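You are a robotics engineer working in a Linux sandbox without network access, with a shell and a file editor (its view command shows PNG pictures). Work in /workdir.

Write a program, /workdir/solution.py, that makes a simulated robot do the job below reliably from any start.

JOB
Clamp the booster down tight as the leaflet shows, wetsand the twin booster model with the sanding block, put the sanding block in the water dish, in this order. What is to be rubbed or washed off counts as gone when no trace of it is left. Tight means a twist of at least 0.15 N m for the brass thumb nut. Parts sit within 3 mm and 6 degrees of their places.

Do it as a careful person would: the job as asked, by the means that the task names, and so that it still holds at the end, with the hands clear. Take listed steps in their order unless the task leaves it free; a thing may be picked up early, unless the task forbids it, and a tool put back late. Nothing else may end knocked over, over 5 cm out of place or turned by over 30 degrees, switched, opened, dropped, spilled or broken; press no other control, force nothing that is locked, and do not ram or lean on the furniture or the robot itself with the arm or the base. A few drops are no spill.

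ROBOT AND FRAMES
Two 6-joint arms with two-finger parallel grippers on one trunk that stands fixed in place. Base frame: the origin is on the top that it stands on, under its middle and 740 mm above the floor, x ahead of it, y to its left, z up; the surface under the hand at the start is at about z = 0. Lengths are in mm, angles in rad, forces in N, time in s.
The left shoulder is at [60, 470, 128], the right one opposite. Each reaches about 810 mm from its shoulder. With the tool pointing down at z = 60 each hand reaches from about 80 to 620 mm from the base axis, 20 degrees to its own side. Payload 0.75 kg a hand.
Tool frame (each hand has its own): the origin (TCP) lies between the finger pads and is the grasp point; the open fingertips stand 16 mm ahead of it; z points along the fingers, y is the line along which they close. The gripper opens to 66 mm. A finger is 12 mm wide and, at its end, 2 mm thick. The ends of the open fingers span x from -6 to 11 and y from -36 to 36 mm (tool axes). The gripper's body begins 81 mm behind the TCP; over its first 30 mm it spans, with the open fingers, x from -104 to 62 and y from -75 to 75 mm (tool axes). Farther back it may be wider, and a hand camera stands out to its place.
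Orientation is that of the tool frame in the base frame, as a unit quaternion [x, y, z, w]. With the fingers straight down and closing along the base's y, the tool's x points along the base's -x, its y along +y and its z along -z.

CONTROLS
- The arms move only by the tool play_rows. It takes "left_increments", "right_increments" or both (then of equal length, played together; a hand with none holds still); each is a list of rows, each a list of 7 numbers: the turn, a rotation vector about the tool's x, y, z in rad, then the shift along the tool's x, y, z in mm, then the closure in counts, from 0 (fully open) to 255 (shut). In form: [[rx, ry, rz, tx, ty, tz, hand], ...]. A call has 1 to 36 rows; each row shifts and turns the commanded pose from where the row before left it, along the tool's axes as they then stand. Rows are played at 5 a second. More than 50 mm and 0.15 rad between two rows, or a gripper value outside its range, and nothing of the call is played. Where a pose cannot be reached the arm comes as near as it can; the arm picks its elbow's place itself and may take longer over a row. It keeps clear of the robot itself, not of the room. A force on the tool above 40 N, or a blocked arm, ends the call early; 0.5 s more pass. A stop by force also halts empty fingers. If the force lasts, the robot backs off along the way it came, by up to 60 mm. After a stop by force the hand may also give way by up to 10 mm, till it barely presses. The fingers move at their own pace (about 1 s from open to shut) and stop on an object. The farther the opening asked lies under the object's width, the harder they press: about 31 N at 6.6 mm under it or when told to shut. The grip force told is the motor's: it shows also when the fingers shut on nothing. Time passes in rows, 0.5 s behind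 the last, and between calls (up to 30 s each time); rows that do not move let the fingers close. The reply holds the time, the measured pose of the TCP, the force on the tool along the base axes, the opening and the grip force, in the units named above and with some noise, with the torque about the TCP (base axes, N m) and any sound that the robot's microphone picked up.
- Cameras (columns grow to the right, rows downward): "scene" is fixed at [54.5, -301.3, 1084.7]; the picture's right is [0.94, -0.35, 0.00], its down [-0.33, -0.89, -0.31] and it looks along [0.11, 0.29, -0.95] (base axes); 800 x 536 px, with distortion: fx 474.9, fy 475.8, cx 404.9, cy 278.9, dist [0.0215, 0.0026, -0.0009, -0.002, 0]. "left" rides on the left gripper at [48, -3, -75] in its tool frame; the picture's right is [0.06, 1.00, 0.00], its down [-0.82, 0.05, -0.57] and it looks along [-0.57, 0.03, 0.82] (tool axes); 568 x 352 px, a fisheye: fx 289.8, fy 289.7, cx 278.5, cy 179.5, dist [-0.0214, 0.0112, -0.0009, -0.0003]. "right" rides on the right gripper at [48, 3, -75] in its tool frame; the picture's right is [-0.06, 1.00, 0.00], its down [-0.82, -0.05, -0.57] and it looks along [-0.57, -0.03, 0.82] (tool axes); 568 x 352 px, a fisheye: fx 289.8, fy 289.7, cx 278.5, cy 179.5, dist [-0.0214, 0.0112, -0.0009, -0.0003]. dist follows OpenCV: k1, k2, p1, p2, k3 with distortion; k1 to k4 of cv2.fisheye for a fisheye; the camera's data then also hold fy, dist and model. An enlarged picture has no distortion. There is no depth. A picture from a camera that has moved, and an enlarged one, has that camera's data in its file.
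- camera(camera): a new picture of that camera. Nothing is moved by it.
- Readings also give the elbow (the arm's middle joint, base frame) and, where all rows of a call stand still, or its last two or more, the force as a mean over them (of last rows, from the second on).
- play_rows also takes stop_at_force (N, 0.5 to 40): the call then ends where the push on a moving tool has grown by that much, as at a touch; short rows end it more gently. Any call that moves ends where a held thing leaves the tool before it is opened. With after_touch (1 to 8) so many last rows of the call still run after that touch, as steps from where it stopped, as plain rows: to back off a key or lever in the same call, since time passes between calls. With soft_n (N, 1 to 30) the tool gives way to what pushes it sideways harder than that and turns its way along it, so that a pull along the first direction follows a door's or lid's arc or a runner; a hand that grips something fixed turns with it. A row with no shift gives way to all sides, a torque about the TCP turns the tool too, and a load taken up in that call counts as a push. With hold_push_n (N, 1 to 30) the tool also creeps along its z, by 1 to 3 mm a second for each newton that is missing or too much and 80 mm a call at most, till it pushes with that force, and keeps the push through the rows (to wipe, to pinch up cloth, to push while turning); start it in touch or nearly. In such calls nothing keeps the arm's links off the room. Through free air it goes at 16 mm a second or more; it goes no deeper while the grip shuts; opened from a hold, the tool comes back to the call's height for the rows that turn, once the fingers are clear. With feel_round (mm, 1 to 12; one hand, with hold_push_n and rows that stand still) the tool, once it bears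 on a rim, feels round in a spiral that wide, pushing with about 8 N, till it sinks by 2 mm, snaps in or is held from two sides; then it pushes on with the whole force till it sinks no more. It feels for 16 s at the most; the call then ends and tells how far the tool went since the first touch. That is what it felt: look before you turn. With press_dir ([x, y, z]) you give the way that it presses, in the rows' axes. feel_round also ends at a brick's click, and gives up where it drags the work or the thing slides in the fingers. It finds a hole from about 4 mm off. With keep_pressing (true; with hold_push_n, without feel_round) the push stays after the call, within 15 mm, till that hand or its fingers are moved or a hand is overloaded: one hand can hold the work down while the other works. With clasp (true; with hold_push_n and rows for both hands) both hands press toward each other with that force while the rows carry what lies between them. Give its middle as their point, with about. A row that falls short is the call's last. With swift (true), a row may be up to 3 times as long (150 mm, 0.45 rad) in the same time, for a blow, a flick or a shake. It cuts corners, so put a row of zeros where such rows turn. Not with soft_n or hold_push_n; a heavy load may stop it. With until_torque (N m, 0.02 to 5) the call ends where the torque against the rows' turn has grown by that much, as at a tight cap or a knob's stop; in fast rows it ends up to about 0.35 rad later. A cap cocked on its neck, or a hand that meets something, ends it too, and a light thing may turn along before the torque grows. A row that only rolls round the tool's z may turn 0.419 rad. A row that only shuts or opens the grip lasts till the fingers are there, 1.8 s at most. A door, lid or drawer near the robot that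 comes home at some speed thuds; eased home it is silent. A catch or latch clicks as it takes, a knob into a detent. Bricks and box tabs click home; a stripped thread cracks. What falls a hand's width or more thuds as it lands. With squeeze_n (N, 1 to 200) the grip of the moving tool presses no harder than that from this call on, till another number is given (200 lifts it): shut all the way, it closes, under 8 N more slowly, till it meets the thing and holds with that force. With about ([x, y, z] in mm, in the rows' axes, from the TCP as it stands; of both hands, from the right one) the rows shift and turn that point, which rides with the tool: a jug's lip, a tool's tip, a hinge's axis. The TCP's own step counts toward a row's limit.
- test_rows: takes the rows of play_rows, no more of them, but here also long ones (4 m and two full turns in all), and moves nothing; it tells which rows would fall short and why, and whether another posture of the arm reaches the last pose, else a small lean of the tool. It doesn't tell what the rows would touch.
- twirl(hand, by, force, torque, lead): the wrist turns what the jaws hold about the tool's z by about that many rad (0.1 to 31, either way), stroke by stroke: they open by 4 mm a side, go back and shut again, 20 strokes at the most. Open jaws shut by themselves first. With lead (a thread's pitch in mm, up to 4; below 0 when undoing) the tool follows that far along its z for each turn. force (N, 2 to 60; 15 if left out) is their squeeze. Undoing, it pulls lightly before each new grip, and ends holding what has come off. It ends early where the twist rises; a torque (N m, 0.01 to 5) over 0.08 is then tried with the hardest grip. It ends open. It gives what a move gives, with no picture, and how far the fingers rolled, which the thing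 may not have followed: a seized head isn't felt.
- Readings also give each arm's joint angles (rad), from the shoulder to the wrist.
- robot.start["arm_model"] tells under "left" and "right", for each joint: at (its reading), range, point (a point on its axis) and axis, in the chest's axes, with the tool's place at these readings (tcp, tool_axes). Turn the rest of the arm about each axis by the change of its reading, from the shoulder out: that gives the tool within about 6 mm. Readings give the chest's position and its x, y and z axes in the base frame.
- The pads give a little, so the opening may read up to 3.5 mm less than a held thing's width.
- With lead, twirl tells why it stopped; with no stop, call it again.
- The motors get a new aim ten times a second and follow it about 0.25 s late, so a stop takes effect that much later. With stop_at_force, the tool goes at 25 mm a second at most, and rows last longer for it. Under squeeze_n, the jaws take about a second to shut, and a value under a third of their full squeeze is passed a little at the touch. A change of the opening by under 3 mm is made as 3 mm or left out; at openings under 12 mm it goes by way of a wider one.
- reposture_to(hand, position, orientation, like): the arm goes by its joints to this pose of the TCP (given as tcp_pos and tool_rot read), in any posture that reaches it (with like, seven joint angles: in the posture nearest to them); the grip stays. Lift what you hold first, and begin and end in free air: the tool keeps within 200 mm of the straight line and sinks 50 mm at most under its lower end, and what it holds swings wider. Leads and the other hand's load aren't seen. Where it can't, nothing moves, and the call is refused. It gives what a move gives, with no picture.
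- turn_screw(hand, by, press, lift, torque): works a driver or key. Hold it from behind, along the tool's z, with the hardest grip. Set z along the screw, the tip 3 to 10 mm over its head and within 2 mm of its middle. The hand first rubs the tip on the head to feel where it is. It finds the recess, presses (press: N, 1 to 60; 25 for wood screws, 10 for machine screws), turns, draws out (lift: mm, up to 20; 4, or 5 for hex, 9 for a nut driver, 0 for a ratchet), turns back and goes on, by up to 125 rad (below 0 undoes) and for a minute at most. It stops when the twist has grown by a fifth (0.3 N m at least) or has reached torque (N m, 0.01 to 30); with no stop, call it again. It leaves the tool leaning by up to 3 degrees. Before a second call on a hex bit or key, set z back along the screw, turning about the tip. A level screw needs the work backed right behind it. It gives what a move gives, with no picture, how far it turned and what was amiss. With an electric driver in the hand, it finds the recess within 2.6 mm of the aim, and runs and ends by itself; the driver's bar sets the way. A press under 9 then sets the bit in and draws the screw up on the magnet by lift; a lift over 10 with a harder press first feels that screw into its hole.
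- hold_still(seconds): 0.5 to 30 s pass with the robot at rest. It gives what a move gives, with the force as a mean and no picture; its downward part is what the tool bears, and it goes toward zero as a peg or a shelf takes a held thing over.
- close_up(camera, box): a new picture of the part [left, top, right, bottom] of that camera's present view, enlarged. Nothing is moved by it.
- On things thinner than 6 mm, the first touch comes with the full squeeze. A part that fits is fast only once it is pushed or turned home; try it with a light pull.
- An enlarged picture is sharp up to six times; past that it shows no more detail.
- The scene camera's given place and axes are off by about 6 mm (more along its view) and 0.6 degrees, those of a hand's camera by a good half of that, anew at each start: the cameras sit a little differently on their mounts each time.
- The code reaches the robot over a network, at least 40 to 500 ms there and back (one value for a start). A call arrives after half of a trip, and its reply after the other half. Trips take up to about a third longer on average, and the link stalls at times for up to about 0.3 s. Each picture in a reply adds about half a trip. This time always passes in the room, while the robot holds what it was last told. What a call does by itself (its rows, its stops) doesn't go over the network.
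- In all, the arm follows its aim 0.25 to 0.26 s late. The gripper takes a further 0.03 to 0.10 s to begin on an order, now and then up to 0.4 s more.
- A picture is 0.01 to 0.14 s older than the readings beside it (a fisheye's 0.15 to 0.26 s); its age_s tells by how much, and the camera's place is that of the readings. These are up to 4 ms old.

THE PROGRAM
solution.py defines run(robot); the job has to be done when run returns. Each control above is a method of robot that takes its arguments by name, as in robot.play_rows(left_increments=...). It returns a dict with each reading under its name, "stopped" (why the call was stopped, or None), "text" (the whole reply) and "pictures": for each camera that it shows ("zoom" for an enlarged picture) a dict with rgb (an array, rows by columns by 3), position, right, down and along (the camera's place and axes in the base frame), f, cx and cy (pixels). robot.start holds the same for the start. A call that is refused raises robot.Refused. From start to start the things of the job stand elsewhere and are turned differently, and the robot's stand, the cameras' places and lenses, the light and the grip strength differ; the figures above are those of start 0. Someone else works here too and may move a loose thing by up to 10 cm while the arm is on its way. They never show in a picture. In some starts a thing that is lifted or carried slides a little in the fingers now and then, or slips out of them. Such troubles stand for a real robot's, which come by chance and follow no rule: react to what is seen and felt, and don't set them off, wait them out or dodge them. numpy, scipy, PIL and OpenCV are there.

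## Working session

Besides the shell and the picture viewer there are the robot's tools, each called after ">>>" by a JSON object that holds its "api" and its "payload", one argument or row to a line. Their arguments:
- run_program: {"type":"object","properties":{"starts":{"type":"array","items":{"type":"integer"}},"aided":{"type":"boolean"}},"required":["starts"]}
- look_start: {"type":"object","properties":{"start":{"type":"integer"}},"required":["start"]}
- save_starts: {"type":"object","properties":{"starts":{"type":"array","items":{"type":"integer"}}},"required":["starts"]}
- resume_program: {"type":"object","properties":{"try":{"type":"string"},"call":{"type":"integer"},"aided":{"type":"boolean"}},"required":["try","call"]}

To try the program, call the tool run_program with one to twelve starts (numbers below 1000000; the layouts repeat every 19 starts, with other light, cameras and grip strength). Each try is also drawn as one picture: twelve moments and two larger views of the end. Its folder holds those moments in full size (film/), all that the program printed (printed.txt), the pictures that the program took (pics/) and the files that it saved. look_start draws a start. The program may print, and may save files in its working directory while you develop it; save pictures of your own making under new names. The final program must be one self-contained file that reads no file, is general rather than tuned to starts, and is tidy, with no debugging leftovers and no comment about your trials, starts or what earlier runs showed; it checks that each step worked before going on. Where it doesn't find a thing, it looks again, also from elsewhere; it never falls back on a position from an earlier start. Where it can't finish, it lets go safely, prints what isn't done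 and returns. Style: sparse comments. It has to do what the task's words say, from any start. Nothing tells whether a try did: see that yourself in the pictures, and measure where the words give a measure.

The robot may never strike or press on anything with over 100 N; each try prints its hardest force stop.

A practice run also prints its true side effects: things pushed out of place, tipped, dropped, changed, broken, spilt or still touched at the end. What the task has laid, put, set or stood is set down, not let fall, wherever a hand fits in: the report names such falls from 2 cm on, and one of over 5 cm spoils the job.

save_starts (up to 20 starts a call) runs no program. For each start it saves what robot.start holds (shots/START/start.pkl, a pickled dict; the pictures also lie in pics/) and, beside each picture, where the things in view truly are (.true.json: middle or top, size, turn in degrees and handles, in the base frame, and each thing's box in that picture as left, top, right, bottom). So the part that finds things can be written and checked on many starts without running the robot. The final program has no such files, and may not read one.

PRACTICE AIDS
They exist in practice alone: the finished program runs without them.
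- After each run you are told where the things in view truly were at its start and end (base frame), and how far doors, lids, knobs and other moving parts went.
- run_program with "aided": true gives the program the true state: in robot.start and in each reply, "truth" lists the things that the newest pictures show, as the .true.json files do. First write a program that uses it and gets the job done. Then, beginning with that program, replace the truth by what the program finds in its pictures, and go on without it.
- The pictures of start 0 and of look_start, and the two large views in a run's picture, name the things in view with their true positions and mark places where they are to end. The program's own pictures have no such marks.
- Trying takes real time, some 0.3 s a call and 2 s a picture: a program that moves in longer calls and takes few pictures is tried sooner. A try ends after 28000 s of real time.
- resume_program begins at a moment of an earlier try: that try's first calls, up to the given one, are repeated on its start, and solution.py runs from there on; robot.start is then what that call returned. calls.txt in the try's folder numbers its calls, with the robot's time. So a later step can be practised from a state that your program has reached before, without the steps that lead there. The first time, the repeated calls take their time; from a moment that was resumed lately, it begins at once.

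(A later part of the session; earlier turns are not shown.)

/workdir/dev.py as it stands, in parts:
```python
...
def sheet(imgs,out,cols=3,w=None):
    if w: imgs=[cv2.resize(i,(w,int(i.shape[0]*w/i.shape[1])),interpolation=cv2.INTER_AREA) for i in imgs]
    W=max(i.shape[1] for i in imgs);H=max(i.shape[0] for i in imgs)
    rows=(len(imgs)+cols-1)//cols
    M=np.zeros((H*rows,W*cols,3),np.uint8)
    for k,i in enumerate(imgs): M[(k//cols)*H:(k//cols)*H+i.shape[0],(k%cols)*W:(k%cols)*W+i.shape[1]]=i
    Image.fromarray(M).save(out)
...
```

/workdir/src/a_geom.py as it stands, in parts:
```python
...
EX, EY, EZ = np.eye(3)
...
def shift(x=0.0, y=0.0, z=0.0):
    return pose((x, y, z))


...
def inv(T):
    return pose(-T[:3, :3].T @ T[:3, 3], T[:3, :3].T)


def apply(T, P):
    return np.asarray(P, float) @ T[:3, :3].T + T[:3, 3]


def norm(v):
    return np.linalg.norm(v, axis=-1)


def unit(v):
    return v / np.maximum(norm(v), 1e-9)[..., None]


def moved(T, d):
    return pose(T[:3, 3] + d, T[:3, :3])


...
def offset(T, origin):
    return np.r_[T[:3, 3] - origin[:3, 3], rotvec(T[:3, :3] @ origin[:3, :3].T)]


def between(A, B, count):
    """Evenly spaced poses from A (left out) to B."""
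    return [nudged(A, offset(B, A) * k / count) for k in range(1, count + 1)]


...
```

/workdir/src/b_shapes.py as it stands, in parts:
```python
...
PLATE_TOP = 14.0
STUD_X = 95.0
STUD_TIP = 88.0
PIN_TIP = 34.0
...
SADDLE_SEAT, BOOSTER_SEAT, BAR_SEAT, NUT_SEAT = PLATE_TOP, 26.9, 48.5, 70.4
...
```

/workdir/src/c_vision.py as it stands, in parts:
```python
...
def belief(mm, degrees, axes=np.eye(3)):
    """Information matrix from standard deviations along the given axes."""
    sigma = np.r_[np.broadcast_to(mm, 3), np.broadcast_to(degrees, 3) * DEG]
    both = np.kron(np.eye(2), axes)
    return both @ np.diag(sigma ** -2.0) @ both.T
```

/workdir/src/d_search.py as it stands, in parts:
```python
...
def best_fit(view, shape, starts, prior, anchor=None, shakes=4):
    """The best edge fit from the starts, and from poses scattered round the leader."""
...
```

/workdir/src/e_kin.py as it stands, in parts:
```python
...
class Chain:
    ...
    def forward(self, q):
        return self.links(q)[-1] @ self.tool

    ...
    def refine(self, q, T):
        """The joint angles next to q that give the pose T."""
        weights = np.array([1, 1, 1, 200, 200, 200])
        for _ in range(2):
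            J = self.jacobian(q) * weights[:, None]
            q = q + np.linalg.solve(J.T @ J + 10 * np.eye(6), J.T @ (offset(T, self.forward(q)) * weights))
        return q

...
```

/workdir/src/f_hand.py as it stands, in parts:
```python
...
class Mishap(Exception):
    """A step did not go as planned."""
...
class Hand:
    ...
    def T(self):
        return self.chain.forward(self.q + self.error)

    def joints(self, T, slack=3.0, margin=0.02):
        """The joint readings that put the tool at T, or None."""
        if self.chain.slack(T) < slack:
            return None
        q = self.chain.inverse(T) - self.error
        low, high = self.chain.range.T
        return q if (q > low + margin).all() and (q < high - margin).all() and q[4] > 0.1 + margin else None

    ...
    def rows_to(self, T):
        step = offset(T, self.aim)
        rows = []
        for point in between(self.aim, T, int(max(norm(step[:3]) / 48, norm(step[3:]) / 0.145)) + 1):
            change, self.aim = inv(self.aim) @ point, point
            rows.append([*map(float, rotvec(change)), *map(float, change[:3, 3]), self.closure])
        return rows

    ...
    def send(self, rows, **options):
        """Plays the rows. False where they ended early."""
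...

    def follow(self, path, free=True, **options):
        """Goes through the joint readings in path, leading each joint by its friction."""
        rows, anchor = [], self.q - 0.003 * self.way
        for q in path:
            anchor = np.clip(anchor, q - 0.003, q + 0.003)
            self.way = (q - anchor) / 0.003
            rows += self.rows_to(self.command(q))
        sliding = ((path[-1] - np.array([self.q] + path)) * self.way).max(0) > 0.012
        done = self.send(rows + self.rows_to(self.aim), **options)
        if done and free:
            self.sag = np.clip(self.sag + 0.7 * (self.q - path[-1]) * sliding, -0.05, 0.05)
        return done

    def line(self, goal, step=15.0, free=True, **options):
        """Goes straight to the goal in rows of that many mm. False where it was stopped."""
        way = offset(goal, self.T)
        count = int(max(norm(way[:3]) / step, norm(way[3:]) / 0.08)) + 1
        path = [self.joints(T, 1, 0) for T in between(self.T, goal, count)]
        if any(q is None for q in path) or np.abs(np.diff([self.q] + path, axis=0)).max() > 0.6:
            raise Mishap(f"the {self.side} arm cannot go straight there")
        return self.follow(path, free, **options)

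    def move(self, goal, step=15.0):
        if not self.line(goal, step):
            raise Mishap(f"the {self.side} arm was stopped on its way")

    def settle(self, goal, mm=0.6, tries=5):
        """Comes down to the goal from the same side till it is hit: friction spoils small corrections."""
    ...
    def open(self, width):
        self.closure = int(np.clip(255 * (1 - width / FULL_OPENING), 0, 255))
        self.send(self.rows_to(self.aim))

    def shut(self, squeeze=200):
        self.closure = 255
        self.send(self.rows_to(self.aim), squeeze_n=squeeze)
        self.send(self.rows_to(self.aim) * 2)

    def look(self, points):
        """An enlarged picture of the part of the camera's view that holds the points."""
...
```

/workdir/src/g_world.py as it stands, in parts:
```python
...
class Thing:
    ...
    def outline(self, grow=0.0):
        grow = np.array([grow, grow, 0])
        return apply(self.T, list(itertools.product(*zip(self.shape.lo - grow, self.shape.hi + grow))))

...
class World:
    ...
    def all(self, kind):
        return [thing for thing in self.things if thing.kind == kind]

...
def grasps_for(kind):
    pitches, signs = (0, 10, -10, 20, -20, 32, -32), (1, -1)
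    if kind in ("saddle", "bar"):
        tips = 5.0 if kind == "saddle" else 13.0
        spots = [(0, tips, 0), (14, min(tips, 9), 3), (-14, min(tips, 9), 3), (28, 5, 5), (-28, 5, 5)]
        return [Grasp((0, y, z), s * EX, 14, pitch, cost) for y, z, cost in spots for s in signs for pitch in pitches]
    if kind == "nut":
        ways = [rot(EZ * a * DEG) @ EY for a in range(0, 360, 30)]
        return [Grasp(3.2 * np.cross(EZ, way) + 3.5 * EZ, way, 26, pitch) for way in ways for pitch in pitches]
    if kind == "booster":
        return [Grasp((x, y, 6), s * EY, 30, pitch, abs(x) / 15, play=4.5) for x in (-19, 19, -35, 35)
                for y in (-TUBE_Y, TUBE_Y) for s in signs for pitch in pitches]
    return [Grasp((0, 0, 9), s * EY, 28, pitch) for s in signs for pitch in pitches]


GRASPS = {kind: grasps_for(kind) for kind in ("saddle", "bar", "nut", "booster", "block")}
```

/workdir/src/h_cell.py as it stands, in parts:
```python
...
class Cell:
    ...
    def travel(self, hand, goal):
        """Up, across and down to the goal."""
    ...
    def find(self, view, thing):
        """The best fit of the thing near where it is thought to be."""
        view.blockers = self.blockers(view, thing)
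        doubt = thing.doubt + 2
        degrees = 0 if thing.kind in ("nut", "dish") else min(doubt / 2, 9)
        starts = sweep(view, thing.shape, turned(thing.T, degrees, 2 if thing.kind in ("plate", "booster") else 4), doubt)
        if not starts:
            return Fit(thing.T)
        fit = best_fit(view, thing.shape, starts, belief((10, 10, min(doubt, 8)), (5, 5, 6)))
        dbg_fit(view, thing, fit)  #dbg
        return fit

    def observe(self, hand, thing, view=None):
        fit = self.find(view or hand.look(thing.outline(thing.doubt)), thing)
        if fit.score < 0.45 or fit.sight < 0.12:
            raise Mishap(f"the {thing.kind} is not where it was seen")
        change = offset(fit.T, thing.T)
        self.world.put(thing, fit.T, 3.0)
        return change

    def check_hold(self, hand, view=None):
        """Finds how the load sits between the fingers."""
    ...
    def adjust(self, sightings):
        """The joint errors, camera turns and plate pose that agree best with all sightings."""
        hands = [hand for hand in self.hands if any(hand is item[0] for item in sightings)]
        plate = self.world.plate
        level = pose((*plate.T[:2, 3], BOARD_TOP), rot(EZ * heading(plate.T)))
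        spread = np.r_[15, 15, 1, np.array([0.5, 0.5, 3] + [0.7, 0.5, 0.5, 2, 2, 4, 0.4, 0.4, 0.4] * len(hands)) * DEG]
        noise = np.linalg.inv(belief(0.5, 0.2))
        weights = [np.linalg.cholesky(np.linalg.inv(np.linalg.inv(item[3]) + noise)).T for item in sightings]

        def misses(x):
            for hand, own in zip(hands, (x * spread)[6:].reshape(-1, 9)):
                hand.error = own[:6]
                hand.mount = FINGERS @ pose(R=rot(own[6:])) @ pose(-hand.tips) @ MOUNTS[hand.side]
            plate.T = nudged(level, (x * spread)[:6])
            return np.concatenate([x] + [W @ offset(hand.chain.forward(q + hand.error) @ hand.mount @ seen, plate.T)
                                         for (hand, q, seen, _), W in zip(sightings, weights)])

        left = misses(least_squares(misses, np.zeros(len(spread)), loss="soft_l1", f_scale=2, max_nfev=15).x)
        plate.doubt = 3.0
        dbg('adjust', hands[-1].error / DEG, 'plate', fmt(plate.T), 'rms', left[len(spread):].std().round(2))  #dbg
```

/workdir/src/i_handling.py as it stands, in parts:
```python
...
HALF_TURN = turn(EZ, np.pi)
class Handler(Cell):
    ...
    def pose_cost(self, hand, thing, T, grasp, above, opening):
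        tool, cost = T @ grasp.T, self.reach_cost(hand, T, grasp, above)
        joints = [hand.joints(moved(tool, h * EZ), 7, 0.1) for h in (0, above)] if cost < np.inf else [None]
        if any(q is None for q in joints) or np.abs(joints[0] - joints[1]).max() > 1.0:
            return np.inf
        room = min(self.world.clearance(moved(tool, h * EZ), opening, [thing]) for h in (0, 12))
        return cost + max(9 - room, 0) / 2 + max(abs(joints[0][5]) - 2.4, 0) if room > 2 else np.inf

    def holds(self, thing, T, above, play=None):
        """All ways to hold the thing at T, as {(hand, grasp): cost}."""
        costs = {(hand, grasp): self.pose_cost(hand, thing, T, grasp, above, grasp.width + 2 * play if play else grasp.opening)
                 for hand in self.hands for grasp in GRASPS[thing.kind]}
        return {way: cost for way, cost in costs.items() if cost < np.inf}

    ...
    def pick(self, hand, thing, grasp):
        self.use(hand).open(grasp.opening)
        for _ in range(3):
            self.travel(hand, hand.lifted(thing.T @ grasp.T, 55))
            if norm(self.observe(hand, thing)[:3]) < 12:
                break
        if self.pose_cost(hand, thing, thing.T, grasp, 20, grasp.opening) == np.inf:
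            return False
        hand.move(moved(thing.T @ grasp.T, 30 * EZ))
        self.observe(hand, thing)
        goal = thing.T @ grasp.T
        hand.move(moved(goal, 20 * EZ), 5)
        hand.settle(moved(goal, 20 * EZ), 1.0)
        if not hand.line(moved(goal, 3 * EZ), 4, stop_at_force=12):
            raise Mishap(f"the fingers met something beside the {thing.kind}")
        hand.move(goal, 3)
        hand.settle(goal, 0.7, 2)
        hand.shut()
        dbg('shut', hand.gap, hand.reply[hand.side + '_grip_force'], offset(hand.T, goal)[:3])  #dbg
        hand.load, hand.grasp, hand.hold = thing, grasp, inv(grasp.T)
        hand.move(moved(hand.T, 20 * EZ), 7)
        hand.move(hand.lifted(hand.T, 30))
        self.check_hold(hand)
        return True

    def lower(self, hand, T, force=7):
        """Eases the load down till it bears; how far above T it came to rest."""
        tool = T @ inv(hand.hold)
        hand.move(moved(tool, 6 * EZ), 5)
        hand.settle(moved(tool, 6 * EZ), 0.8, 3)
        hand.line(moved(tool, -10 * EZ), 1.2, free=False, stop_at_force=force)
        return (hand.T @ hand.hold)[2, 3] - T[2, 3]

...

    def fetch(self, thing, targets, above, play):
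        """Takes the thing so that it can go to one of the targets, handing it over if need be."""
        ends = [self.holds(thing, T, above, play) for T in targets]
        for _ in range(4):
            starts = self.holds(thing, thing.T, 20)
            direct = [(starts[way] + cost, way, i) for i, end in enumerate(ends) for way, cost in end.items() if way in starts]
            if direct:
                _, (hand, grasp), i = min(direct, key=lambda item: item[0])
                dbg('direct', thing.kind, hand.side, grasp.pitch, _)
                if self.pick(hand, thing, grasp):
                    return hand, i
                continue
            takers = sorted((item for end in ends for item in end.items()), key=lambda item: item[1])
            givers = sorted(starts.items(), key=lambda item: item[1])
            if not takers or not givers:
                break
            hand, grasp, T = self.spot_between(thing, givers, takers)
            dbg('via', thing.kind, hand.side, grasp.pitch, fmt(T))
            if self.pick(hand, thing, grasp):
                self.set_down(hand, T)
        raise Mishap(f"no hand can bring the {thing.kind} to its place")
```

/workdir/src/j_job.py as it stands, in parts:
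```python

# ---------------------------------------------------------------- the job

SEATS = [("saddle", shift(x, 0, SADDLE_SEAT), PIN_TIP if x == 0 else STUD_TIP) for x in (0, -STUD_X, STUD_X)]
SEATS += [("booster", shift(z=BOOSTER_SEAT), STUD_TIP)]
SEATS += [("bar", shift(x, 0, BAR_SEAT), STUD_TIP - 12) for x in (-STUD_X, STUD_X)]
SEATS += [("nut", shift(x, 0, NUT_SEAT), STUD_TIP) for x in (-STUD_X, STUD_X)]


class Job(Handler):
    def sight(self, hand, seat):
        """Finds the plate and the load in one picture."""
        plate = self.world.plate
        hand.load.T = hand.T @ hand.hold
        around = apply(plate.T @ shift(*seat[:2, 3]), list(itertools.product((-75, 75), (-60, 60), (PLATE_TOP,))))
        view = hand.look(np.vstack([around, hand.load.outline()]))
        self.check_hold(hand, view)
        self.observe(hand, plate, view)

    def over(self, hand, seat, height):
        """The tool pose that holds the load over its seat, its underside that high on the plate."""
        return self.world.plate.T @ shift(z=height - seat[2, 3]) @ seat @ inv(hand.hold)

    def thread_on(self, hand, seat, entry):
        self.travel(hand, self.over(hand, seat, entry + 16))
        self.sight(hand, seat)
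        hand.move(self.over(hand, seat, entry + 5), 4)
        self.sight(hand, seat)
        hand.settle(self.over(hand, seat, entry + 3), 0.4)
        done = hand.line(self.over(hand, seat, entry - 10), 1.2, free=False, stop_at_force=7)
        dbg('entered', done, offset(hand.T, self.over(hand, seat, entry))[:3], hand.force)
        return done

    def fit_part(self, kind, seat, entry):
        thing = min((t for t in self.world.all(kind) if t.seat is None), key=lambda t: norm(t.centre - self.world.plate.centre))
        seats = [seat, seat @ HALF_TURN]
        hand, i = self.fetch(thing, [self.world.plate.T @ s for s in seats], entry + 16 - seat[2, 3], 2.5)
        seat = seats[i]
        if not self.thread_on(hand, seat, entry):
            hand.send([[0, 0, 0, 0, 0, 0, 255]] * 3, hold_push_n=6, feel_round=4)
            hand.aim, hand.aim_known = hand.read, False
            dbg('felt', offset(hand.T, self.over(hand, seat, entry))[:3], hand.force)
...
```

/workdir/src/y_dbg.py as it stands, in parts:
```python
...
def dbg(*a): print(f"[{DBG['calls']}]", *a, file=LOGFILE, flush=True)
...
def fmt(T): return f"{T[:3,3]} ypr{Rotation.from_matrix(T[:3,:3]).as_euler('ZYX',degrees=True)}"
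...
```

```bash
cd /workdir && cat src/y_dbg.py exp.py exp2.py dev.py sf.py mont.py
```

```text
#dbgfile
import pickle, time, base64
np.set_printoptions(precision=1, suppress=True, linewidth=220)
DBG = dict(calls=0, pics=0, fits=[], job=None, verbose=False, t=0)
def dbg(*a): print(f"[{DBG['calls']}]", *a, file=LOGFILE, flush=True)
LOGFILE = open('log.txt', 'w')
def fmt(T): return f"{T[:3,3]} ypr{Rotation.from_matrix(T[:3,:3]).as_euler('ZYX',degrees=True)}"
def dbg_call(hand, options):
    r = hand.reply
    if r['stopped'] or 'short' in r['text'] or DBG['verbose'] or set(options) - {'squeeze_n'}:
        extra = [l for l in r['text'].split('\n') if not l.startswith(('t:', 'left_', 'right_', 'chest', 'stops so')) and 'joints allow' not in l]
        dbg(hand.side[0], options, 'at', hand.T[:3, 3], 'lag', offset(hand.read, hand.aim)[:3], 'f', hand.force, 'gap', hand.gap, ' '.join(extra)[:330])
def dbg_view(view, gap=0): view.call = DBG['calls']; view.gap = round(gap)
def dbg_fit(view, thing, fit, *more):
    DBG['fits'].append(dict(call=view.call, kind=thing.kind, cam=view.T.copy(), T=fit.T, guess=thing.T.copy(), score=fit.score, tool=getattr(view, 'tool', None), gap=getattr(view, 'gap', 14), blockers=[(next((k for k, s in SHAPES.items() if s is b[0]), None), b[1]) for b in view.blockers]))
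    dbg('fit', thing.kind, f'{fit.score:.2f}/{fit.sight:.2f}', *(more or (fmt(fit.T), 'moved', offset(fit.T, thing.T)[:3])))
class Counted:
    def __init__(s, robot): s.r = robot; s.start = robot.start; s.Refused = robot.Refused
    def __getattr__(s, name):
        def call(**kw):
            DBG['calls'] += 1
            out = getattr(s.r, name)(**kw); DBG['t'] = out.get('t', DBG['t'])
            if 'truth' in out: DBG['truth'] = out['truth']
            return out
        return call
KINDS = {'cradle plate': 'plate', 'twin booster model': 'booster', 'blue saddle': 'saddle', 'orange clamp bar': 'bar', 'brass thumb nut': 'nut', 'sanding block': 'block', 'water dish': 'dish', 'sanding board': 'board'}
def truth_world(world, truth):
    world.things = []
    for t in truth:
        if t['name'] in KINDS:
            th = Thing(KINDS[t['name']], pose((*t['centre'][:2], t['centre'][2] - SHAPES[KINDS[t['name']]].centre[2]), rot(EZ * t['yaw'] * DEG)), 8.0)
            if th.kind == 'board': world.board = th
            else: world.things.append(th)
def checkpoint(job, name):
    w = job.world
    keep = lambda o, skip: {k: v for k, v in vars(o).items() if k not in skip}
    state = dict(calls=DBG['calls'], name=name, board=w.board.T, things=[keep(t, ('shape',)) for t in w.things], job=keep(job, ('robot', 'world', 'hands')),
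                 start={k: v for k, v in job.robot.start.items() if k in ('arm_model', 'chest position')}, lens={h.side: {**job.robot.start['pictures'][h.side], 'rgb': np.zeros((352, 568, 0))} for h in job.hands},
                 hands=[dict(keep(h, ('robot', 'chain', 'lens', 'load', 'grasp', 'reply')), load=w.things.index(h.load) if h.load else None, grasp=vars(h.grasp) if h.load else None) for h in job.hands])
    pickle.dump(state, open(f"ck_{DBG['calls']}.pkl", 'wb')); dbg('CHECKPOINT', name, 't', DBG['t'], 'cpu', round(time.process_time()))
def restore(robot, make):
    state = pickle.loads(base64.b64decode(RESUME))
    robot.start = {**robot.start, **state['start'], 'pictures': state['lens']}
    job = make(robot); w = job.world; DBG['calls'] = state['calls']
    w.board = Thing('board', state['board'])
    for d in state['things']:
        t = Thing(d['kind'], d['T']); vars(t).update(d); w.things.append(t)
    vars(job).update(state['job'])
    for h, d in zip(job.hands, state['hands']):
        vars(h).update(d); h.load = w.things[d['load']] if d['load'] is not None else None
        if h.load: h.grasp = Grasp((0, 0, 0), EX, 0); vars(h.grasp).update(d['grasp'])
    return job
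def dbg_end(): pickle.dump(DBG['fits'], open('fits.pkl', 'wb')); dbg('END t', DBG['t'], 'cpu', round(time.process_time()))
RESUME = None
def run(robot):
    robot=Counted(robot)
    try:
        if RESUME: c=restore(robot,Job);w=c.world
        else:
            c=Job(robot);w=c.world
            for h in c.hands: c.park(h)
            r=robot.camera(camera='scene');truth_world(w,r['truth']+[t for t in robot.start['truth'] if t['name'] not in {u['name'] for u in r['truth']}])
            S=[]
            for h in c.hands[::-1]:
                c.use(h);c.calibrate(h,S)
            c.n=0;checkpoint(c,'cal')
        while c.n<6:
            c.fit_part(*SEATS[c.n]);c.n+=1;checkpoint(c,f'seat{c.n}')
    finally: dbg_end()
def run(robot):
    robot=Counted(robot);c=Job(robot);w=c.world;truth_world(w,robot.start['truth'])
    rng=np.random.default_rng(0)
    for h in c.hands: c.park(h)
    for h in c.hands:
        c.use(h)
        for r,z in ((200,130),(300,130),(400,130),(480,130),(540,130),(570,70),(450,70),(300,70)):
            a=-h.sign*(rng.uniform(20,60) if z>100 else 0)*DEG
            if z<100: a=-h.sign*(58 if h.sign>0 else 40)*DEG
            G=pose((60+r*np.cos(a),h.sign*470+r*np.sin(a),z+(40 if z<100 else 20)),rot(EZ*rng.uniform(-60,60)*DEG)@DOWN)
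            c.travel(h,h.lifted(G,55));e0=offset(h.T,h.lifted(G,55))[:3]
            h.move(h.lifted(G,30));h.settle(moved(G,20*EZ),.5)
            h.line(moved(G,4*EZ),4,stop_at_force=12);e1=offset(h.T,moved(G,4*EZ))[:3]
            h.move(G,2);e2=offset(h.T,G)[:3]
            h.move(moved(G,10*EZ),3);e3=offset(h.T,moved(G,10*EZ))[:3]
            dbg('R',h.side,r,'arrive',e0,'down',e1,'end',e2,'up',e3,'sag',h.sag*1000)
    dbg_end()
import json,glob,os,sys,pickle,time
import numpy as np
from PIL import Image
np.set_printoptions(precision=2,suppress=True,linewidth=200)
def load_src(pattern='/workdir/src/[a-y]_*.py'):
    src=''.join(open(f).read() for f in sorted(glob.glob(pattern))).replace("open('log.txt', 'w')","__import__('sys').stdout")
    g={'__name__':'sol'}
    exec(compile(src,'sol','exec'),g)
    return g
globals().update({k:v for k,v in load_src().items() if not k.startswith('__')})
def loadpic(path):
    j=json.load(open(path.replace('.png','.json')))
    j['rgb']=np.array(Image.open(path).convert('RGB'))
    return j
def V(run,n):
    return View(loadpic(glob.glob(f'/workdir/runs/{run}*/pics/{n:03d}_*.png')[0]))
def draw(view,items,k=1,img=None):
    img=cv2.resize(view.rgb,None,fx=k,fy=k,interpolation=cv2.INTER_CUBIC) if img is None else img
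    cols=[(255,0,0),(0,255,0),(255,0,255),(0,255,255),(255,255,0)]
    for i,(shape,T) in enumerate(items):
        P,t,w=edge_points(view,shape,T,700)
        for u in view.pixels(apply(T,P)):
            x,y=np.round((u+.5)*k-.5).astype(int)
            img[max(y,0):y+1+(k>1),max(x,0):x+1+(k>1)]=cols[i%5]
    return img
def sheet(imgs,out,cols=3,w=None):
    if w: imgs=[cv2.resize(i,(w,int(i.shape[0]*w/i.shape[1])),interpolation=cv2.INTER_AREA) for i in imgs]
    W=max(i.shape[1] for i in imgs);H=max(i.shape[0] for i in imgs)
    rows=(len(imgs)+cols-1)//cols
    M=np.zeros((H*rows,W*cols,3),np.uint8)
    for k,i in enumerate(imgs): M[(k//cols)*H:(k//cols)*H+i.shape[0],(k%cols)*W:(k%cols)*W+i.shape[1]]=i
    Image.fromarray(M).save(out)
def rectify(view,T,o,ex,ey,xr,yr,k=10,grid=5):
    xs=np.arange(xr[0],xr[1],1/k);ys=np.arange(yr[1],yr[0],-1/k)
    P=np.array(o,float)+xs[None,:,None]*np.array(ex)+ys[:,None,None]*np.array(ey)
    im=sample(view.rgb,view.pixels(apply(T,P))).copy()
    for x in range(int(np.ceil(xr[0]/grid))*grid,int(xr[1]),grid):
        c=int(round((x-xr[0])*k));im[::4,c]=(255,0,0)
        if x%(2*grid)==0: cv2.putText(im,str(x),(c+2,12),0,.4,(255,0,0),1)
    for y in range(int(np.floor(yr[1]/grid))*grid,int(yr[0]),-grid):
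        c=int(round((yr[1]-y)*k));im[min(c,len(im)-1),::4]=(255,0,0)
        if y%(2*grid)==0: cv2.putText(im,str(y),(2,c-2),0,.4,(255,0,0),1)
    return im
def fmt(T):
    return f"p={T[:3,3]} ypr={Rotation.from_matrix(T[:3,:3]).as_euler('ZYX',degrees=True)}"
def plot(series,w=300,h=200,xr=None,yr=None,title='',line=False):
    im=np.full((h,w,3),255,np.uint8)
    X=np.concatenate([np.asarray(s[0],float) for s in series]);Y=np.concatenate([np.asarray(s[1],float) for s in series])
    xr=xr or (X.min(),X.max()+1e-9);yr=yr or (Y.min(),Y.max()+1e-9)
    px=lambda x,y:(int(8+(x-xr[0])/(xr[1]-xr[0])*(w-16)),int(h-8-(y-yr[0])/(yr[1]-yr[0])*(h-24)))
    cv2.line(im,px(xr[0],0),px(xr[1],0),(200,200,200));cv2.line(im,px(0,yr[0]),px(0,yr[1]),(200,200,200))
    cols=[(220,0,0),(0,150,0),(0,0,220),(200,0,200),(0,160,160),(0,0,0)]
    for k,s in enumerate(series):
        P=[px(x,y) for x,y in zip(s[0],s[1])]
        for p in P: cv2.circle(im,p,2,cols[k%6],-1)
        if line:
            for a,b in zip(P,P[1:]): cv2.line(im,a,b,cols[k%6])
    cv2.putText(im,f'{title} x{xr[0]:.3g}..{xr[1]:.3g} y{yr[0]:.3g}..{yr[1]:.3g}',(2,11),0,.36,(0,0,0));cv2.rectangle(im,(0,0),(w-1,h-1),(0,0,0))
    return im
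def rundir(run): return glob.glob(f'/workdir/runs/{run}*')[0]
def zoomfile(run,call):
    calls=[int(l.split()[0]) for l in open(rundir(run)+'/calls.txt') if 'close_up' in l]
    files=sorted(glob.glob(rundir(run)+'/pics/*_zoom.png'),key=lambda p:int(os.path.basename(p).split('_')[0]))
    return dict(zip(calls[::-1],files[::-1]))[call]
def fitview(run,f):
    v=View(loadpic(zoomfile(run,f['call'])));v.T=f['cam'];v.tool=f['tool']
    v.blockers=[(SHAPES[k] if k else finger_shape(f.get('gap',14)),T,1.) for k,T in f['blockers']]
    return v
def fits_of(run): return pickle.load(open(rundir(run)+'/fits.pkl','rb'))
from dev import *
run=sys.argv[1];F=fits_of(run);ims=[]
for c in map(int,sys.argv[2:]):
    fs=[f for f in F if f['call']==c];im=None
    for i,f in enumerate(fs):
        v=fitview(run,f)
        if im is None: im=v.rgb.copy()
        P,t,w=edge_points(v,SHAPES[f['kind']],f['T'],700)
        for x,y in np.round(v.pixels(apply(f['T'],P))).astype(int): im[y,x]=[(255,0,0),(0,255,0),(255,0,255)][i%3]
        cv2.putText(im,f"{c} {f['kind']} {f['score']:.2f}",(4,14+14*i),0,.45,(255,0,0),1)
    ims.append(im)
sheet(ims,'v/m.png',min(3,len(ims)))
import sys
from PIL import Image, ImageDraw
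def mont(files,out,cols=3,w=533):
    ims=[Image.open(f).convert('RGB') for f in files]
    ims=[im.resize((w,int(im.height*w/im.width)),Image.LANCZOS) for im in ims]
    h=max(i.height for i in ims)
    rows=(len(ims)+cols-1)//cols
    M=Image.new('RGB',(w*cols,h*rows))
    for k,im in enumerate(ims):
        ImageDraw.Draw(im).text((3,3),files[k].split('/')[-1],fill=(255,0,0))
        M.paste(im,((k%cols)*w,(k//cols)*h))
    M.save(out)
if __name__=='__main__':
    mont(sys.argv[4:],sys.argv[1],int(sys.argv[2]),int(sys.argv[3]))
```

View /workdir/start0/pics/000_scene.png

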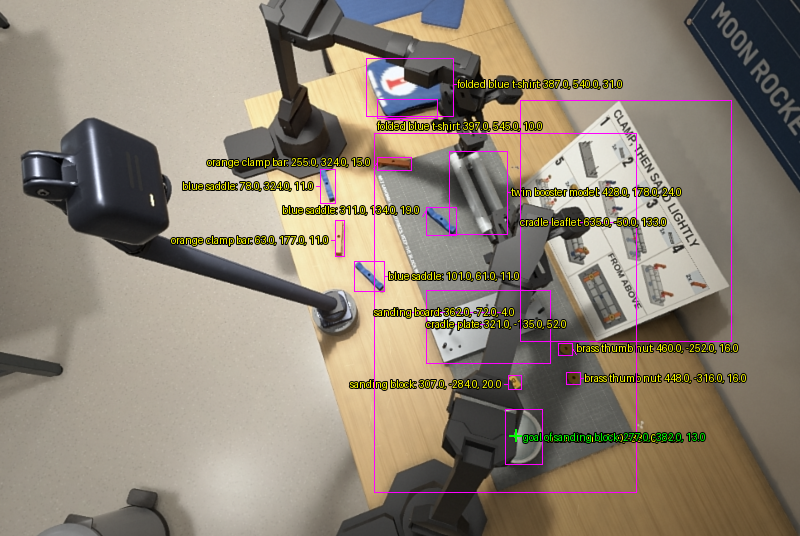

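```bash
cd /workdir && ls runs runs/016* runs/015* | head -80; cat runs/016*/log.txt | cut -c1-260 | tail -70
```

```text
runs:
002_start1
003_start1
004_start1
005_start1
006_start1
006_start3
007_start1
008_start1
009_start1
009_start3
009_start9
010_start1
011_start1
013_start1
013_start6
014_start6
015_start1
016_start1
017_start1

runs/015_start1:
calls.txt
ck_54.pkl
film
film.png
fits.pkl
pics
printed.txt
solution.py

runs/016_start1:
calls.txt
ck_52.pkl
ck_98.pkl
film
film.png
fits.pkl
log.txt
pics
printed.txt
solution.py
[36] adjust [-0.5 -0.2  0.1  2.4 -0.1 -3. ] plate [ 273.5 -148.7    7.1] ypr[ 0.9 -0.6  0.3] rms 1.01
[40] fit plate 0.76/0.62 [ 269.5 -149.5    8. ] ypr[ 0.6 -0.1  0.2] moved [-4.  -0.8  0.9]
[40] adjust [-0.7 -0.2  0.1  2.4 -0.  -3.1] plate [ 274.4 -149.7    7.2] ypr[ 0.8 -0.6  0.3] rms 1.0
[44] fit plate 0.71/0.61 [ 272.8 -151.2    7.7] ypr[ 0.6 -0.4 -0.3] moved [-1.5 -1.6  0.4]
[44] adjust [-0.7 -0.2  0.1  2.3 -0.  -3.1] plate [ 274.4 -149.8    7.2] ypr[ 0.9 -0.7  0.2] rms 0.99
[48] fit plate 0.65/0.72 [ 278.  -151.5    6.3] ypr[ 0.7 -1.   0. ] moved [ 3.6 -1.7 -0.9]
[48] adjust [-0.9 -0.2  0.   2.2  0.1 -3.1] plate [ 276.1 -151.6    7. ] ypr[ 0.6 -0.7  0. ] rms 1.08
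[52] fit plate 0.65/0.72 [ 275.9 -150.8    9.8] ypr[ 0.6 -0.5  0.1] moved [-0.2  0.8  2.8]
[52] adjust [-1.  -0.1 -0.   2.2  0.1 -3.1] plate [ 276.5 -152.2    6.9] ypr[ 0.6 -0.7 -0.1] rms 1.06
[52] tips [[1.3, 0.2, -2.7], [1.2, 0.3, -2.6], [1.3, 0.2, -2.7], [1.2, 0.3, -2.7], [1.3, 0.3, -2.7]]
[52] CHECKPOINT cal t 83.6 cpu 7
[52] direct saddle right 10 4.183096669984567
[60] fit saddle 0.91/1.00 [244.9  98.2   9.7] ypr[-46.7   0.4   0.4] moved [2.9 0.2 1.2]
[62] fit saddle 0.89/1.00 [244.8  98.2   9.8] ypr[-46.7   0.5   0.4] moved [-0.2  0.1  0. ]
[69] settle 5 [-0.3  0.8 -0.3  0.2 -0.  -0.1]
[70] r {'stop_at_force': 12} at [240.   95.4  34.4] lag [-1.2 -1.4 -4.8] f [0.1, 2.3, 2.8] gap 29.9 
[73] settle 1 [ 1.6 -0.1  0.  -0.1  0.1  0. ]
[75] shut 13.5 32.4 [ 1.3  0.  -0. ]
[78] fit saddle 0.85/0.82 hold [-0.8 -0.1 -0.3  0.2  0.1 -0.2]
[82] fit saddle 0.87/0.82 hold [-0.8  0.  -0.3 -0.1  0.1 -0.2]
[82] fit plate 0.85/0.18 [ 277.1 -151.8    7.4] ypr[ 0.4 -0.3  0.3] moved [0.6 0.5 0.5]
[84] fit saddle 0.89/0.83 hold [-0.8  0.  -0.3 -0.1  0.1 -0.2]
[84] fit plate 0.86/0.19 [ 277.2 -151.8    7. ] ypr[ 0.6 -1.   0.4] moved [ 0.1 -0.  -0.3]
[90] settle 5 [ 0.9 -0.5  0.5  0.  -0.5 -0.1]
[91] r {'stop_at_force': 7} at [ 275.3 -147.8   51.5] lag [-0.6 -0.1 -2.6] f [1.6, 1.4, 1.5] gap 13.5 
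[91] entered True [-0.9  0.1 -9.6] [1.6, 1.4, 1.5]
[94] settle 2 [-0.5  0.4  0.1  0.   0.2 -0.2]
[95] r {'stop_at_force': 7} at [ 275.7 -148.2   44.5] lag [-3.5  0.1 10.1] f [-0.4, -1.4, -1.5] gap 13.5 stopped in row 7 (right hand): the force on the tool changed by as much as was asked; the commanded pose now lies on the row's line, as far along as the to
[95] seated, above by 3.3587645936079085 [-0.4, -1.4, -1.5]
[98] fit saddle 0.86/0.93 [ 276.  -153.1   23.6] ypr[-179.5    0.3    0.4] moved [-0.  -0.9 -0.7]
[98] rests at [-1.  -1.2  2.6 -0.8  0.7 -0. ]
[98] CHECKPOINT seat1 t 148.6 cpu 8
[98] via saddle left 0 [240.  60.   8.] ypr[0. 0. 0.]
[107] fit saddle 0.84/1.00 [266.5 174.6   8.7] ypr[-89.   -0.3   0.8] moved [1.5 0.6 0.1]
[109] fit saddle 0.83/1.00 [266.4 174.8   8.6] ypr[-89.    0.1   0.7] moved [-0.1  0.3 -0.1]
[111] settle 1 [ 0.3  0.   0.3 -0.  -0.5 -0.1]
[112] l {'stop_at_force': 12} at [262.5 173.7  32.1] lag [-2.   0.  -2.3] f [0.5, -1.5, 1.4] gap 29.9 
[114] settle 1 [-0.2 -0.   0.1  0.1 -0.1 -0.5]
[116] shut 13.5 32.0 [-0.5  0.1 -0.4]
[119] fit saddle 0.77/0.85 hold [-0.4  0.3 -0.7 -0.6  0.1  0. ]
[123] fit saddle 0.74/0.86 hold [-0.4  0.3 -0.7 -0.6  0.   0.1]
[124] settle 0 [ 0.3  0.5 -0.4  0.  -0.1 -0.1]
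[125] l {'stop_at_force': 7} at [240.8  58.   28.7] lag [-2.1  0.7  7.9] f [0.3, -1.5, 2.5] gap 13.5 stopped in row 8 (left hand): the force on the tool changed by as much as was asked; the commanded pose now lies on the row's line, as far along as the tool go
[125] set down, above by 0.4034527237883445
[127] direct saddle right 0 2.483973395492203
[136] fit saddle 0.90/1.00 [242.1  59.1   9.6] ypr[-0.3  0.7 -0.1] moved [ 1.2 -1.6  1.2]
[138] fit saddle 0.87/1.00 [242.4  59.2   9.6] ypr[-0.3  0.5 -0.2] moved [0.3 0.1 0. ]
[145] settle 5 [-1.1  0.1 -1.6 -0.   0.2  0. ]
[146] r {'stop_at_force': 12} at [242.   65.   39.9] lag [-2.   0.3 -4.6] f [0.5, 1.1, 2.3] gap 29.4 
[149] settle 1 [-1.2 -1.8 -3.9 -0.2 -0.3  0.2]
[151] shut 13.3 31.8 [-1.4 -1.9 -3.6]
[154] fit saddle 0.73/0.77 hold [-2.4  0.1 -4.1 -0.4 -0.2  0.8]
[158] fit saddle 0.82/0.77 hold [-2.4  0.  -4.1 -0.2 -0.1  0.8]
[158] fit plate 0.81/0.26 [ 277.2 -151.5    5.8] ypr[ 0.5 -0.2  0.1] moved [ 0.   0.3 -1.3]
[160] fit saddle 0.84/0.77 hold [-2.4  0.  -4.1 -0.3 -0.1  0.8]
[160] fit plate 0.76/0.24 [ 277.4 -152.7    8.2] ypr[ 0.5 -0.2 -0.8] moved [ 0.2 -1.2  2.4]
[165] settle 5 [-0.1 -0.4 -0.1  0.1 -0.2 -0. ]
[166] r {'stop_at_force': 7} at [ 181.5 -151.8  109.4] lag [-2.4 -1.1  5.3] f [-1.2, -3.2, -0.4] gap 13.3 stopped in row 8 (right hand): the force on the tool changed by as much as was asked; the commanded pose now lies on the row's line, as far along as the t
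[166] entered False [-0.5 -0.5 -3.4] [-1.2, -3.2, -0.4]
[167] r {'hold_push_n': 6, 'feel_round': 4} at [ 183.1 -151.3   39. ] lag [  0.8   0.6 -70.5] f [-9.6, 1.1, 10.2] gap 13.3 the right tool went since the first touch: [0.5, 0.0, -5.2]
[167] felt [  1.1  -0.  -73.8] [-9.6, 1.1, 10.2]
[168] r {'stop_at_force': 12} at [ 188.4 -154.6   91. ] lag [  4.1  -7.6 -12.5] f [-5.0, 0.4, -7.3] gap 13.3 
[169] r {'stop_at_force': 12} at [ 188.5 -154.2   89.8] lag [ 9.9 -5.7  9.8] f [-0.2, -0.5, -0.8] gap 13.0 stopped in row 3 (right hand): the force on the tool changed by as much as was asked; the commanded pose now lies on the row's line, as far along as the 
[170] r {'stop_at_force': 12} at [ 186.8 -153.2   86.6] lag [ 8.3 -4.6 18.7] f [1.0, 3.1, -2.6] gap 13.0 stopped in row 4 (right hand): the force on the tool changed by as much as was asked; the commanded pose now lies on the row's line, as far along as the to
[171] r {'stop_at_force': 12} at [ 186.5 -151.2   61.1] lag [ 8.  -2.5  5.2] f [1.7, -3.2, 3.7] gap 13.0 
[175] settle 2 [ 0.1 -0.1  0.2 -0.1 -0.3  0.2]
[176] r {'stop_at_force': 7} at [ 182.4 -152.3   43.2] lag [15.4  1.9 23.6] f [0.0, 1.2, -0.2] gap 13.0 stopped in row 4 (right hand): the force on the tool changed by as much as was asked; the commanded pose now lies on the row's line, as far along as the too
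[176] seated, above by 4.376405062994486 [0.0, 1.2, -0.2]
[179] fit saddle 0.24/0.87 [ 189.4 -154.9   31.2] ypr[-6.6 -6.4 -0.9] moved [ 6.8 -1.5  4.9]
[179] END t 288.8 cpu 14
```

```bash
cd /workdir && python - <<'E'
import re
p='src/f_hand.py';s=open(p).read()
old=s[s.index("    def line(self, goal"):s.index("    def move(self, goal")]
new='''    def path_to(self, goal, step):
        way = offset(goal, self.T)
        count = int(max(norm(way[:3]) / step, norm(way[3:]) / 0.08)) + 1
        path = [self.joints(T, 1, 0) for T in between(self.T, goal, count)]
        if any(q is None for q in path) or np.abs(np.diff([self.q] + path, axis=0)).max() > 0.6:
            raise Mishap(f"the {self.side} arm cannot go straight there")
        return path

    def go_on(self, goal, step, **options):
        """Goes on in the same direction as before, so with the same lag. False where it was stopped."""
        lag = self.chain.refine(self.q, self.aim) - self.q
        rows = [row for q in self.path_to(goal, step) for row in self.rows_to(self.chain.forward(q + lag))]
        return self.send(rows + self.rows_to(self.aim), **options)

    def press(self, force, way=-EZ, **options):
        """Creeps along the way till the tool pushes with that force."""
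        ahead = self.chain.forward(self.path_to(moved(self.T, 20 * way), 20)[-1])
        way = self.aim[:3, :3].T @ unit(ahead[:3, 3] - self.chain.forward(self.q)[:3, 3])
        return self.send(self.rows_to(self.aim) * 3, hold_push_n=force, press_dir=way.tolist(), **options)

'''
s=s.replace(old,new)
s=s.replace("        if not self.line(goal, step):","        if not self.follow(self.path_to(goal, step)):")
s=s.replace("def follow(self, path, free=True, **options):","def follow(self, path, free=True, **options):")
s=s.replace('''    def move(self, goal, step=15.0):
        if not self.follow(self.path_to(goal, step)):''','''    def move(self, goal, step=15.0, free=True):
        if not self.follow(self.path_to(goal, step), free):''')
open(p,'w').write(s)

p='src/i_handling.py';s=open(p).read()
old=s[s.index("        if not hand.line(moved(goal, 3 * EZ)"):s.index("        hand.shut()")]
new='''        if not hand.go_on(moved(goal, 2 * EZ), 4, stop_at_force=12):
            raise Mishap(f"the fingers met something beside the {thing.kind}")
        for _ in range(2):
            if hand.T[2, 3] > goal[2, 3] + 1:
                hand.go_on(moved(hand.T, (goal[2, 3] + 0.4 - hand.T[2, 3]) * EZ), 2)
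'''
s=s.replace(old,new)
s=s.replace("offset(hand.T, goal)[:3])  #dbg","offset(hand.T, goal)[:3])  #dbg")
old=s[s.index("    def lower(self"):s.index("    def fetch(")]
new='''    def height_over(self, hand, T):
        return (inv(T) @ hand.T @ hand.hold)[2, 3]

    def release(self, hand, rise):
        thing = hand.load
        thing.T, thing.doubt = hand.T @ hand.hold, 4.0
        hand.open(hand.grasp.opening)
        hand.load = None
        hand.move(moved(hand.T, rise * EZ), 8, free=False)

    def set_down(self, hand, T):
        self.travel(hand, moved(T @ inv(hand.hold), 22 * EZ))
        self.check_hold(hand)
        hand.move(moved(T @ inv(hand.hold), 6 * EZ), 5)
        hand.press(3)
        dbg('set down, above by', self.height_over(hand, T))  #dbg
        self.release(hand, 22)

'''
s=s.replace(old,new)
s=s.replace("dbg('direct', thing.kind, hand.side, grasp.pitch, _)","dbg('direct', thing.kind, hand.side, grasp.pitch, _)  #dbg").replace("dbg('via', thing.kind, hand.side, grasp.pitch, fmt(T))","dbg('via', thing.kind, hand.side, grasp.pitch, fmt(T))  #dbg")
s=s.replace('''    def holds(self, thing, T, above, play=None):
        """All ways to hold the thing at T, as {(hand, grasp): cost}."""
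        costs = {(hand, grasp): self.pose_cost(hand, thing, T, grasp, above, grasp.width + 2 * play if play else grasp.opening)
                 for hand in self.hands for grasp in GRASPS[thing.kind]}''','''    def holds(self, thing, T, above, upright=False):
        """All ways to hold the thing at T, as {(hand, grasp): cost}."""
        costs = {(hand, grasp): self.pose_cost(hand, thing, T, grasp, above, grasp.opening)
                 for hand in self.hands for grasp in GRASPS[thing.kind] if not (upright and grasp.pitch)}''')
s=s.replace("def fetch(self, thing, targets, above, play):","def fetch(self, thing, targets, above):").replace("self.holds(thing, T, above, play) for","self.holds(thing, T, above, thing.kind == \"nut\") for")
open(p,'w').write(s)

p='src/g_world.py';s=open(p).read()
s=s.replace('tips = 5.0 if kind == "saddle" else 13.0','tips = 5.0 if kind == "saddle" else 14.5').replace("+ 3.5 * EZ, way","+ 5 * EZ, way")
open(p,'w').write(s)

p='src/h_cell.py';s=open(p).read()
s=s.replace('''        fit = best_fit(view, thing.shape, starts, belief((10, 10, min(doubt, 8)), (5, 5, 6)))
''','''        if thing.kind == "plate" and thing.doubt < 10:
            fit = best_fit(view, thing.shape, starts, belief((10, 10, 1.5), (0.25, 0.25, 6)), self.world.level(thing))
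        else:
            fit = best_fit(view, thing.shape, starts, belief((10, 10, min(doubt, 8)), (5, 5, 6)))
''')
s=s.replace("        plate.doubt = 3.0\n","        plate.doubt, plate.rest = 3.0, plate.T\n")
s=s.replace("self.world.level(thing))","thing.rest)")
open(p,'w').write(s)

open('src/j_job.py','w').write('''

# ---------------------------------------------------------------- the job

SEATS = [("saddle", shift(x, 0, SADDLE_SEAT), PIN_TIP if x == 0 else STUD_TIP) for x in (0, -STUD_X, STUD_X)]
SEATS += [("booster", shift(z=BOOSTER_SEAT), 50.0)]
SEATS += [("bar", shift(x, 0, BAR_SEAT), STUD_TIP - 12) for x in (-STUD_X, STUD_X)]
SEATS += [("nut", shift(x, 0, NUT_SEAT), STUD_TIP) for x in (-STUD_X, STUD_X)]


class Job(Handler):
    def sight(self, hand, seat):
        """Finds the plate and the load in one picture."""
        plate = self.world.plate
        hand.load.T = hand.T @ hand.hold
        around = apply(plate.T @ shift(*seat[:2, 3]), list(itertools.product((-75, 75), (-60, 60), (PLATE_TOP,))))
        view = hand.look(np.vstack([around, hand.load.outline()]))
        self.check_hold(hand, view)
        self.observe(hand, plate, view)

    def over(self, hand, seat, height):
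        """The tool pose that holds the load over its seat, its underside that high on the plate."""
        return self.world.plate.T @ shift(z=height - seat[2, 3]) @ seat @ inv(hand.hold)

    def line_up(self, hand, seat, entry):
        self.travel(hand, self.over(hand, seat, max(entry, STUD_TIP) + 14))
        self.sight(hand, seat)
        hand.move(self.over(hand, seat, max(entry, STUD_TIP * (hand.load.kind == "booster")) + 6), 5)
        self.sight(hand, seat)
        if hand.load.kind == "booster":
            hand.settle(self.over(hand, seat, STUD_TIP + 4), 0.8)
            hand.go_on(self.over(hand, seat, entry + 6), 5, stop_at_force=10)
            self.sight(hand, seat)
        hand.settle(self.over(hand, seat, entry + 3), 0.5)

    def press_home(self, hand, seat):
        plate = self.world.plate
        hand.press(4, -plate.T[:3, 2])
        for _ in range(3):
            dbg('pressed', offset(hand.T @ hand.hold, plate.T @ seat) * [1, 1, 1, 57, 57, 57])  #dbg
            if self.height_over(hand, plate.T @ seat) < 3:
                return
            hand.press(6, -plate.T[:3, 2], feel_round=4)
        raise Mishap(f"the {hand.load.kind} does not go down to its seat")

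    def bring(self, kind, seat, entry):
        thing = min((t for t in self.world.all(kind) if t.seat is None), key=lambda t: norm(t.centre - self.world.plate.centre))
        seats = [seat, seat @ HALF_TURN]
        hand, i = self.fetch(thing, [self.world.plate.T @ s for s in seats], STUD_TIP + 14 - seat[2, 3])
        self.line_up(hand, seats[i], entry)
        return hand, thing, seats[i]

    def fit_part(self, kind, seat, entry):
        hand, thing, seat = self.bring(kind, seat, entry)
        self.press_home(hand, seat)
        self.release(hand, 45)
        self.observe(hand, thing)
        thing.seat = seat
        dbg('rests at', offset(inv(self.world.plate.T) @ thing.T, seat) * [1, 1, 1, 57, 57, 57])  #dbg
''')
E
python build.py exp.py
```

```text
1241 lines
```

>>> {"api": "run_program", "payload": {
  "starts": [1],
  "aided": true
}}

```text
start 1: the program crashed; ended at 104 s after 60 calls; force stops 0; side effects: none; picture: runs/018_start1/film.png
truly, at the start (base frame, mm): cradle plate middle [275.0, -152.0, 51.0], turned 1.0 degrees; twin booster model middle [425.0, 200.0, 24.0], turned -90.0 degrees; blue saddle middle [242.0, 98.0, 19.0], turned -47.0 degrees; blue saddle middle [265.0, 174.0, 19.0], turned -89.0 degrees; blue saddle middle [272.0, 239.0, 19.0], turned -153.0 degrees; orange clamp bar middle [155.0, 215.0, 11.0], turned -32.0 degrees; orange clamp bar middle [243.0, 351.0, 15.0], turned 36.0 degrees; brass thumb nut middle [487.0, 4.0, 16.0], turned -114.0 degrees; brass thumb nut middle [425.0, -386.0, 16.0], turned -151.0 degrees; sanding block middle [120.0, -261.0, 12.0], turned 139.0 degrees; wet dish top [260.0, -376.0, 13.0], turned -22.0 degrees; sanding board middle [360.0, -50.0, 4.0], turned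 -90.0 degrees; water dish middle [260.0, -376.0, 24.0], turned -22.0 degrees; cradle leaflet middle [635.0, -50.0, 133.0], turned -90.0 degrees
truly, at the end (base frame, mm): cradle plate middle [275.0, -152.0, 51.0], turned 1.0 degrees; twin booster model middle [425.0, 200.0, 24.0], turned -90.0 degrees; blue saddle middle [291.0, 27.0, 19.0], turned -48.0 degrees; blue saddle middle [265.0, 174.0, 19.0], turned -89.0 degrees; blue saddle middle [272.0, 239.0, 19.0], turned -153.0 degrees; orange clamp bar middle [155.0, 215.0, 11.0], turned -32.0 degrees; orange clamp bar middle [243.0, 351.0, 15.0], turned 36.0 degrees; brass thumb nut middle [487.0, 4.0, 16.0], turned -114.0 degrees; brass thumb nut middle [425.0, -386.0, 16.0], turned -151.0 degrees; sanding block middle [120.0, -261.0, 12.0], turned 139.0 degrees; wet dish top [260.0, -376.0, 13.0], turned -22.0 degrees; sanding board middle [360.0, -50.0, 4.0], turned -90.0 degrees; folded blue t-shirt middle [387.0, 540.0, 31.0], turned -89.0 degrees; folded blue t-shirt middle [397.0, 544.0, 10.0], turned -91.0 degrees; cradle leaflet middle [635.0, -50.0, 133.0], turned -90.0 degrees
Traceback (most recent call last):
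  File "solution.py", line 1240, in run
    c.fit_part(*SEATS[c.n]);c.n+=1;checkpoint(c,f'seat{c.n}')
    ~~~~~~~~~~^^^^^^^^^^^^^
  File "solution.py", line 1167, in fit_part
    hand, thing, seat = self.bring(kind, seat, entry)
                        ~~~~~~~~~~^^^^^^^^^^^^^^^^^^^
  File "solution.py", line 1162, in bring
    hand, i = self.fetch(thing, [self.world.plate.T @ s for s in seats], STUD_TIP + 14 - seat[2, 3])
              ~~~~~~~~~~^^^^^^^^^^^^^^^^^^^^^^^^^^^^^^^^^^^^^^^^^^^^^^^^^^^^^^^^^^^^^^^^^^^^^^^^^^^^
  File "solution.py", line 1102, in fetch
    if self.pick(hand, thing, grasp):
       ~~~~~~~~~^^^^^^^^^^^^^^^^^^^^
  File "solution.py", line 1053, in pick
    if norm(self.observe(hand, thing)[:3]) < 12:
            ~~~~~~~~~~~~^^^^^^^^^^^^^
  File "solution.py", line 923, in observe
    raise Mishap(f"the {thing.kind} is not where it was seen")
<run_path>.Mishap: the saddle is not where it was seen
```

```bash
cd /workdir && ls shots/3 shots/3/pics && python - <<'E'
from dev import *
ims=[]
for n in (2,3,4,5,7,8,9,11,13,15,17,38):
    st=pickle.load(open(f'shots/{n}/start.pkl','rb'));im=st['pictures']['scene']['rgb'].copy();cv2.putText(im,str(n),(8,30),0,1,(255,0,0),2);ims.append(im)
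sheet(ims,'v/m.png',4,440)
E
```

```text
shots/3:
pics
start.pkl

shots/3/pics:
000_left.json
000_left.png
000_left.true.json
000_right.json
000_right.png
000_right.true.json
000_scene.json
000_scene.png
000_scene.true.json
```

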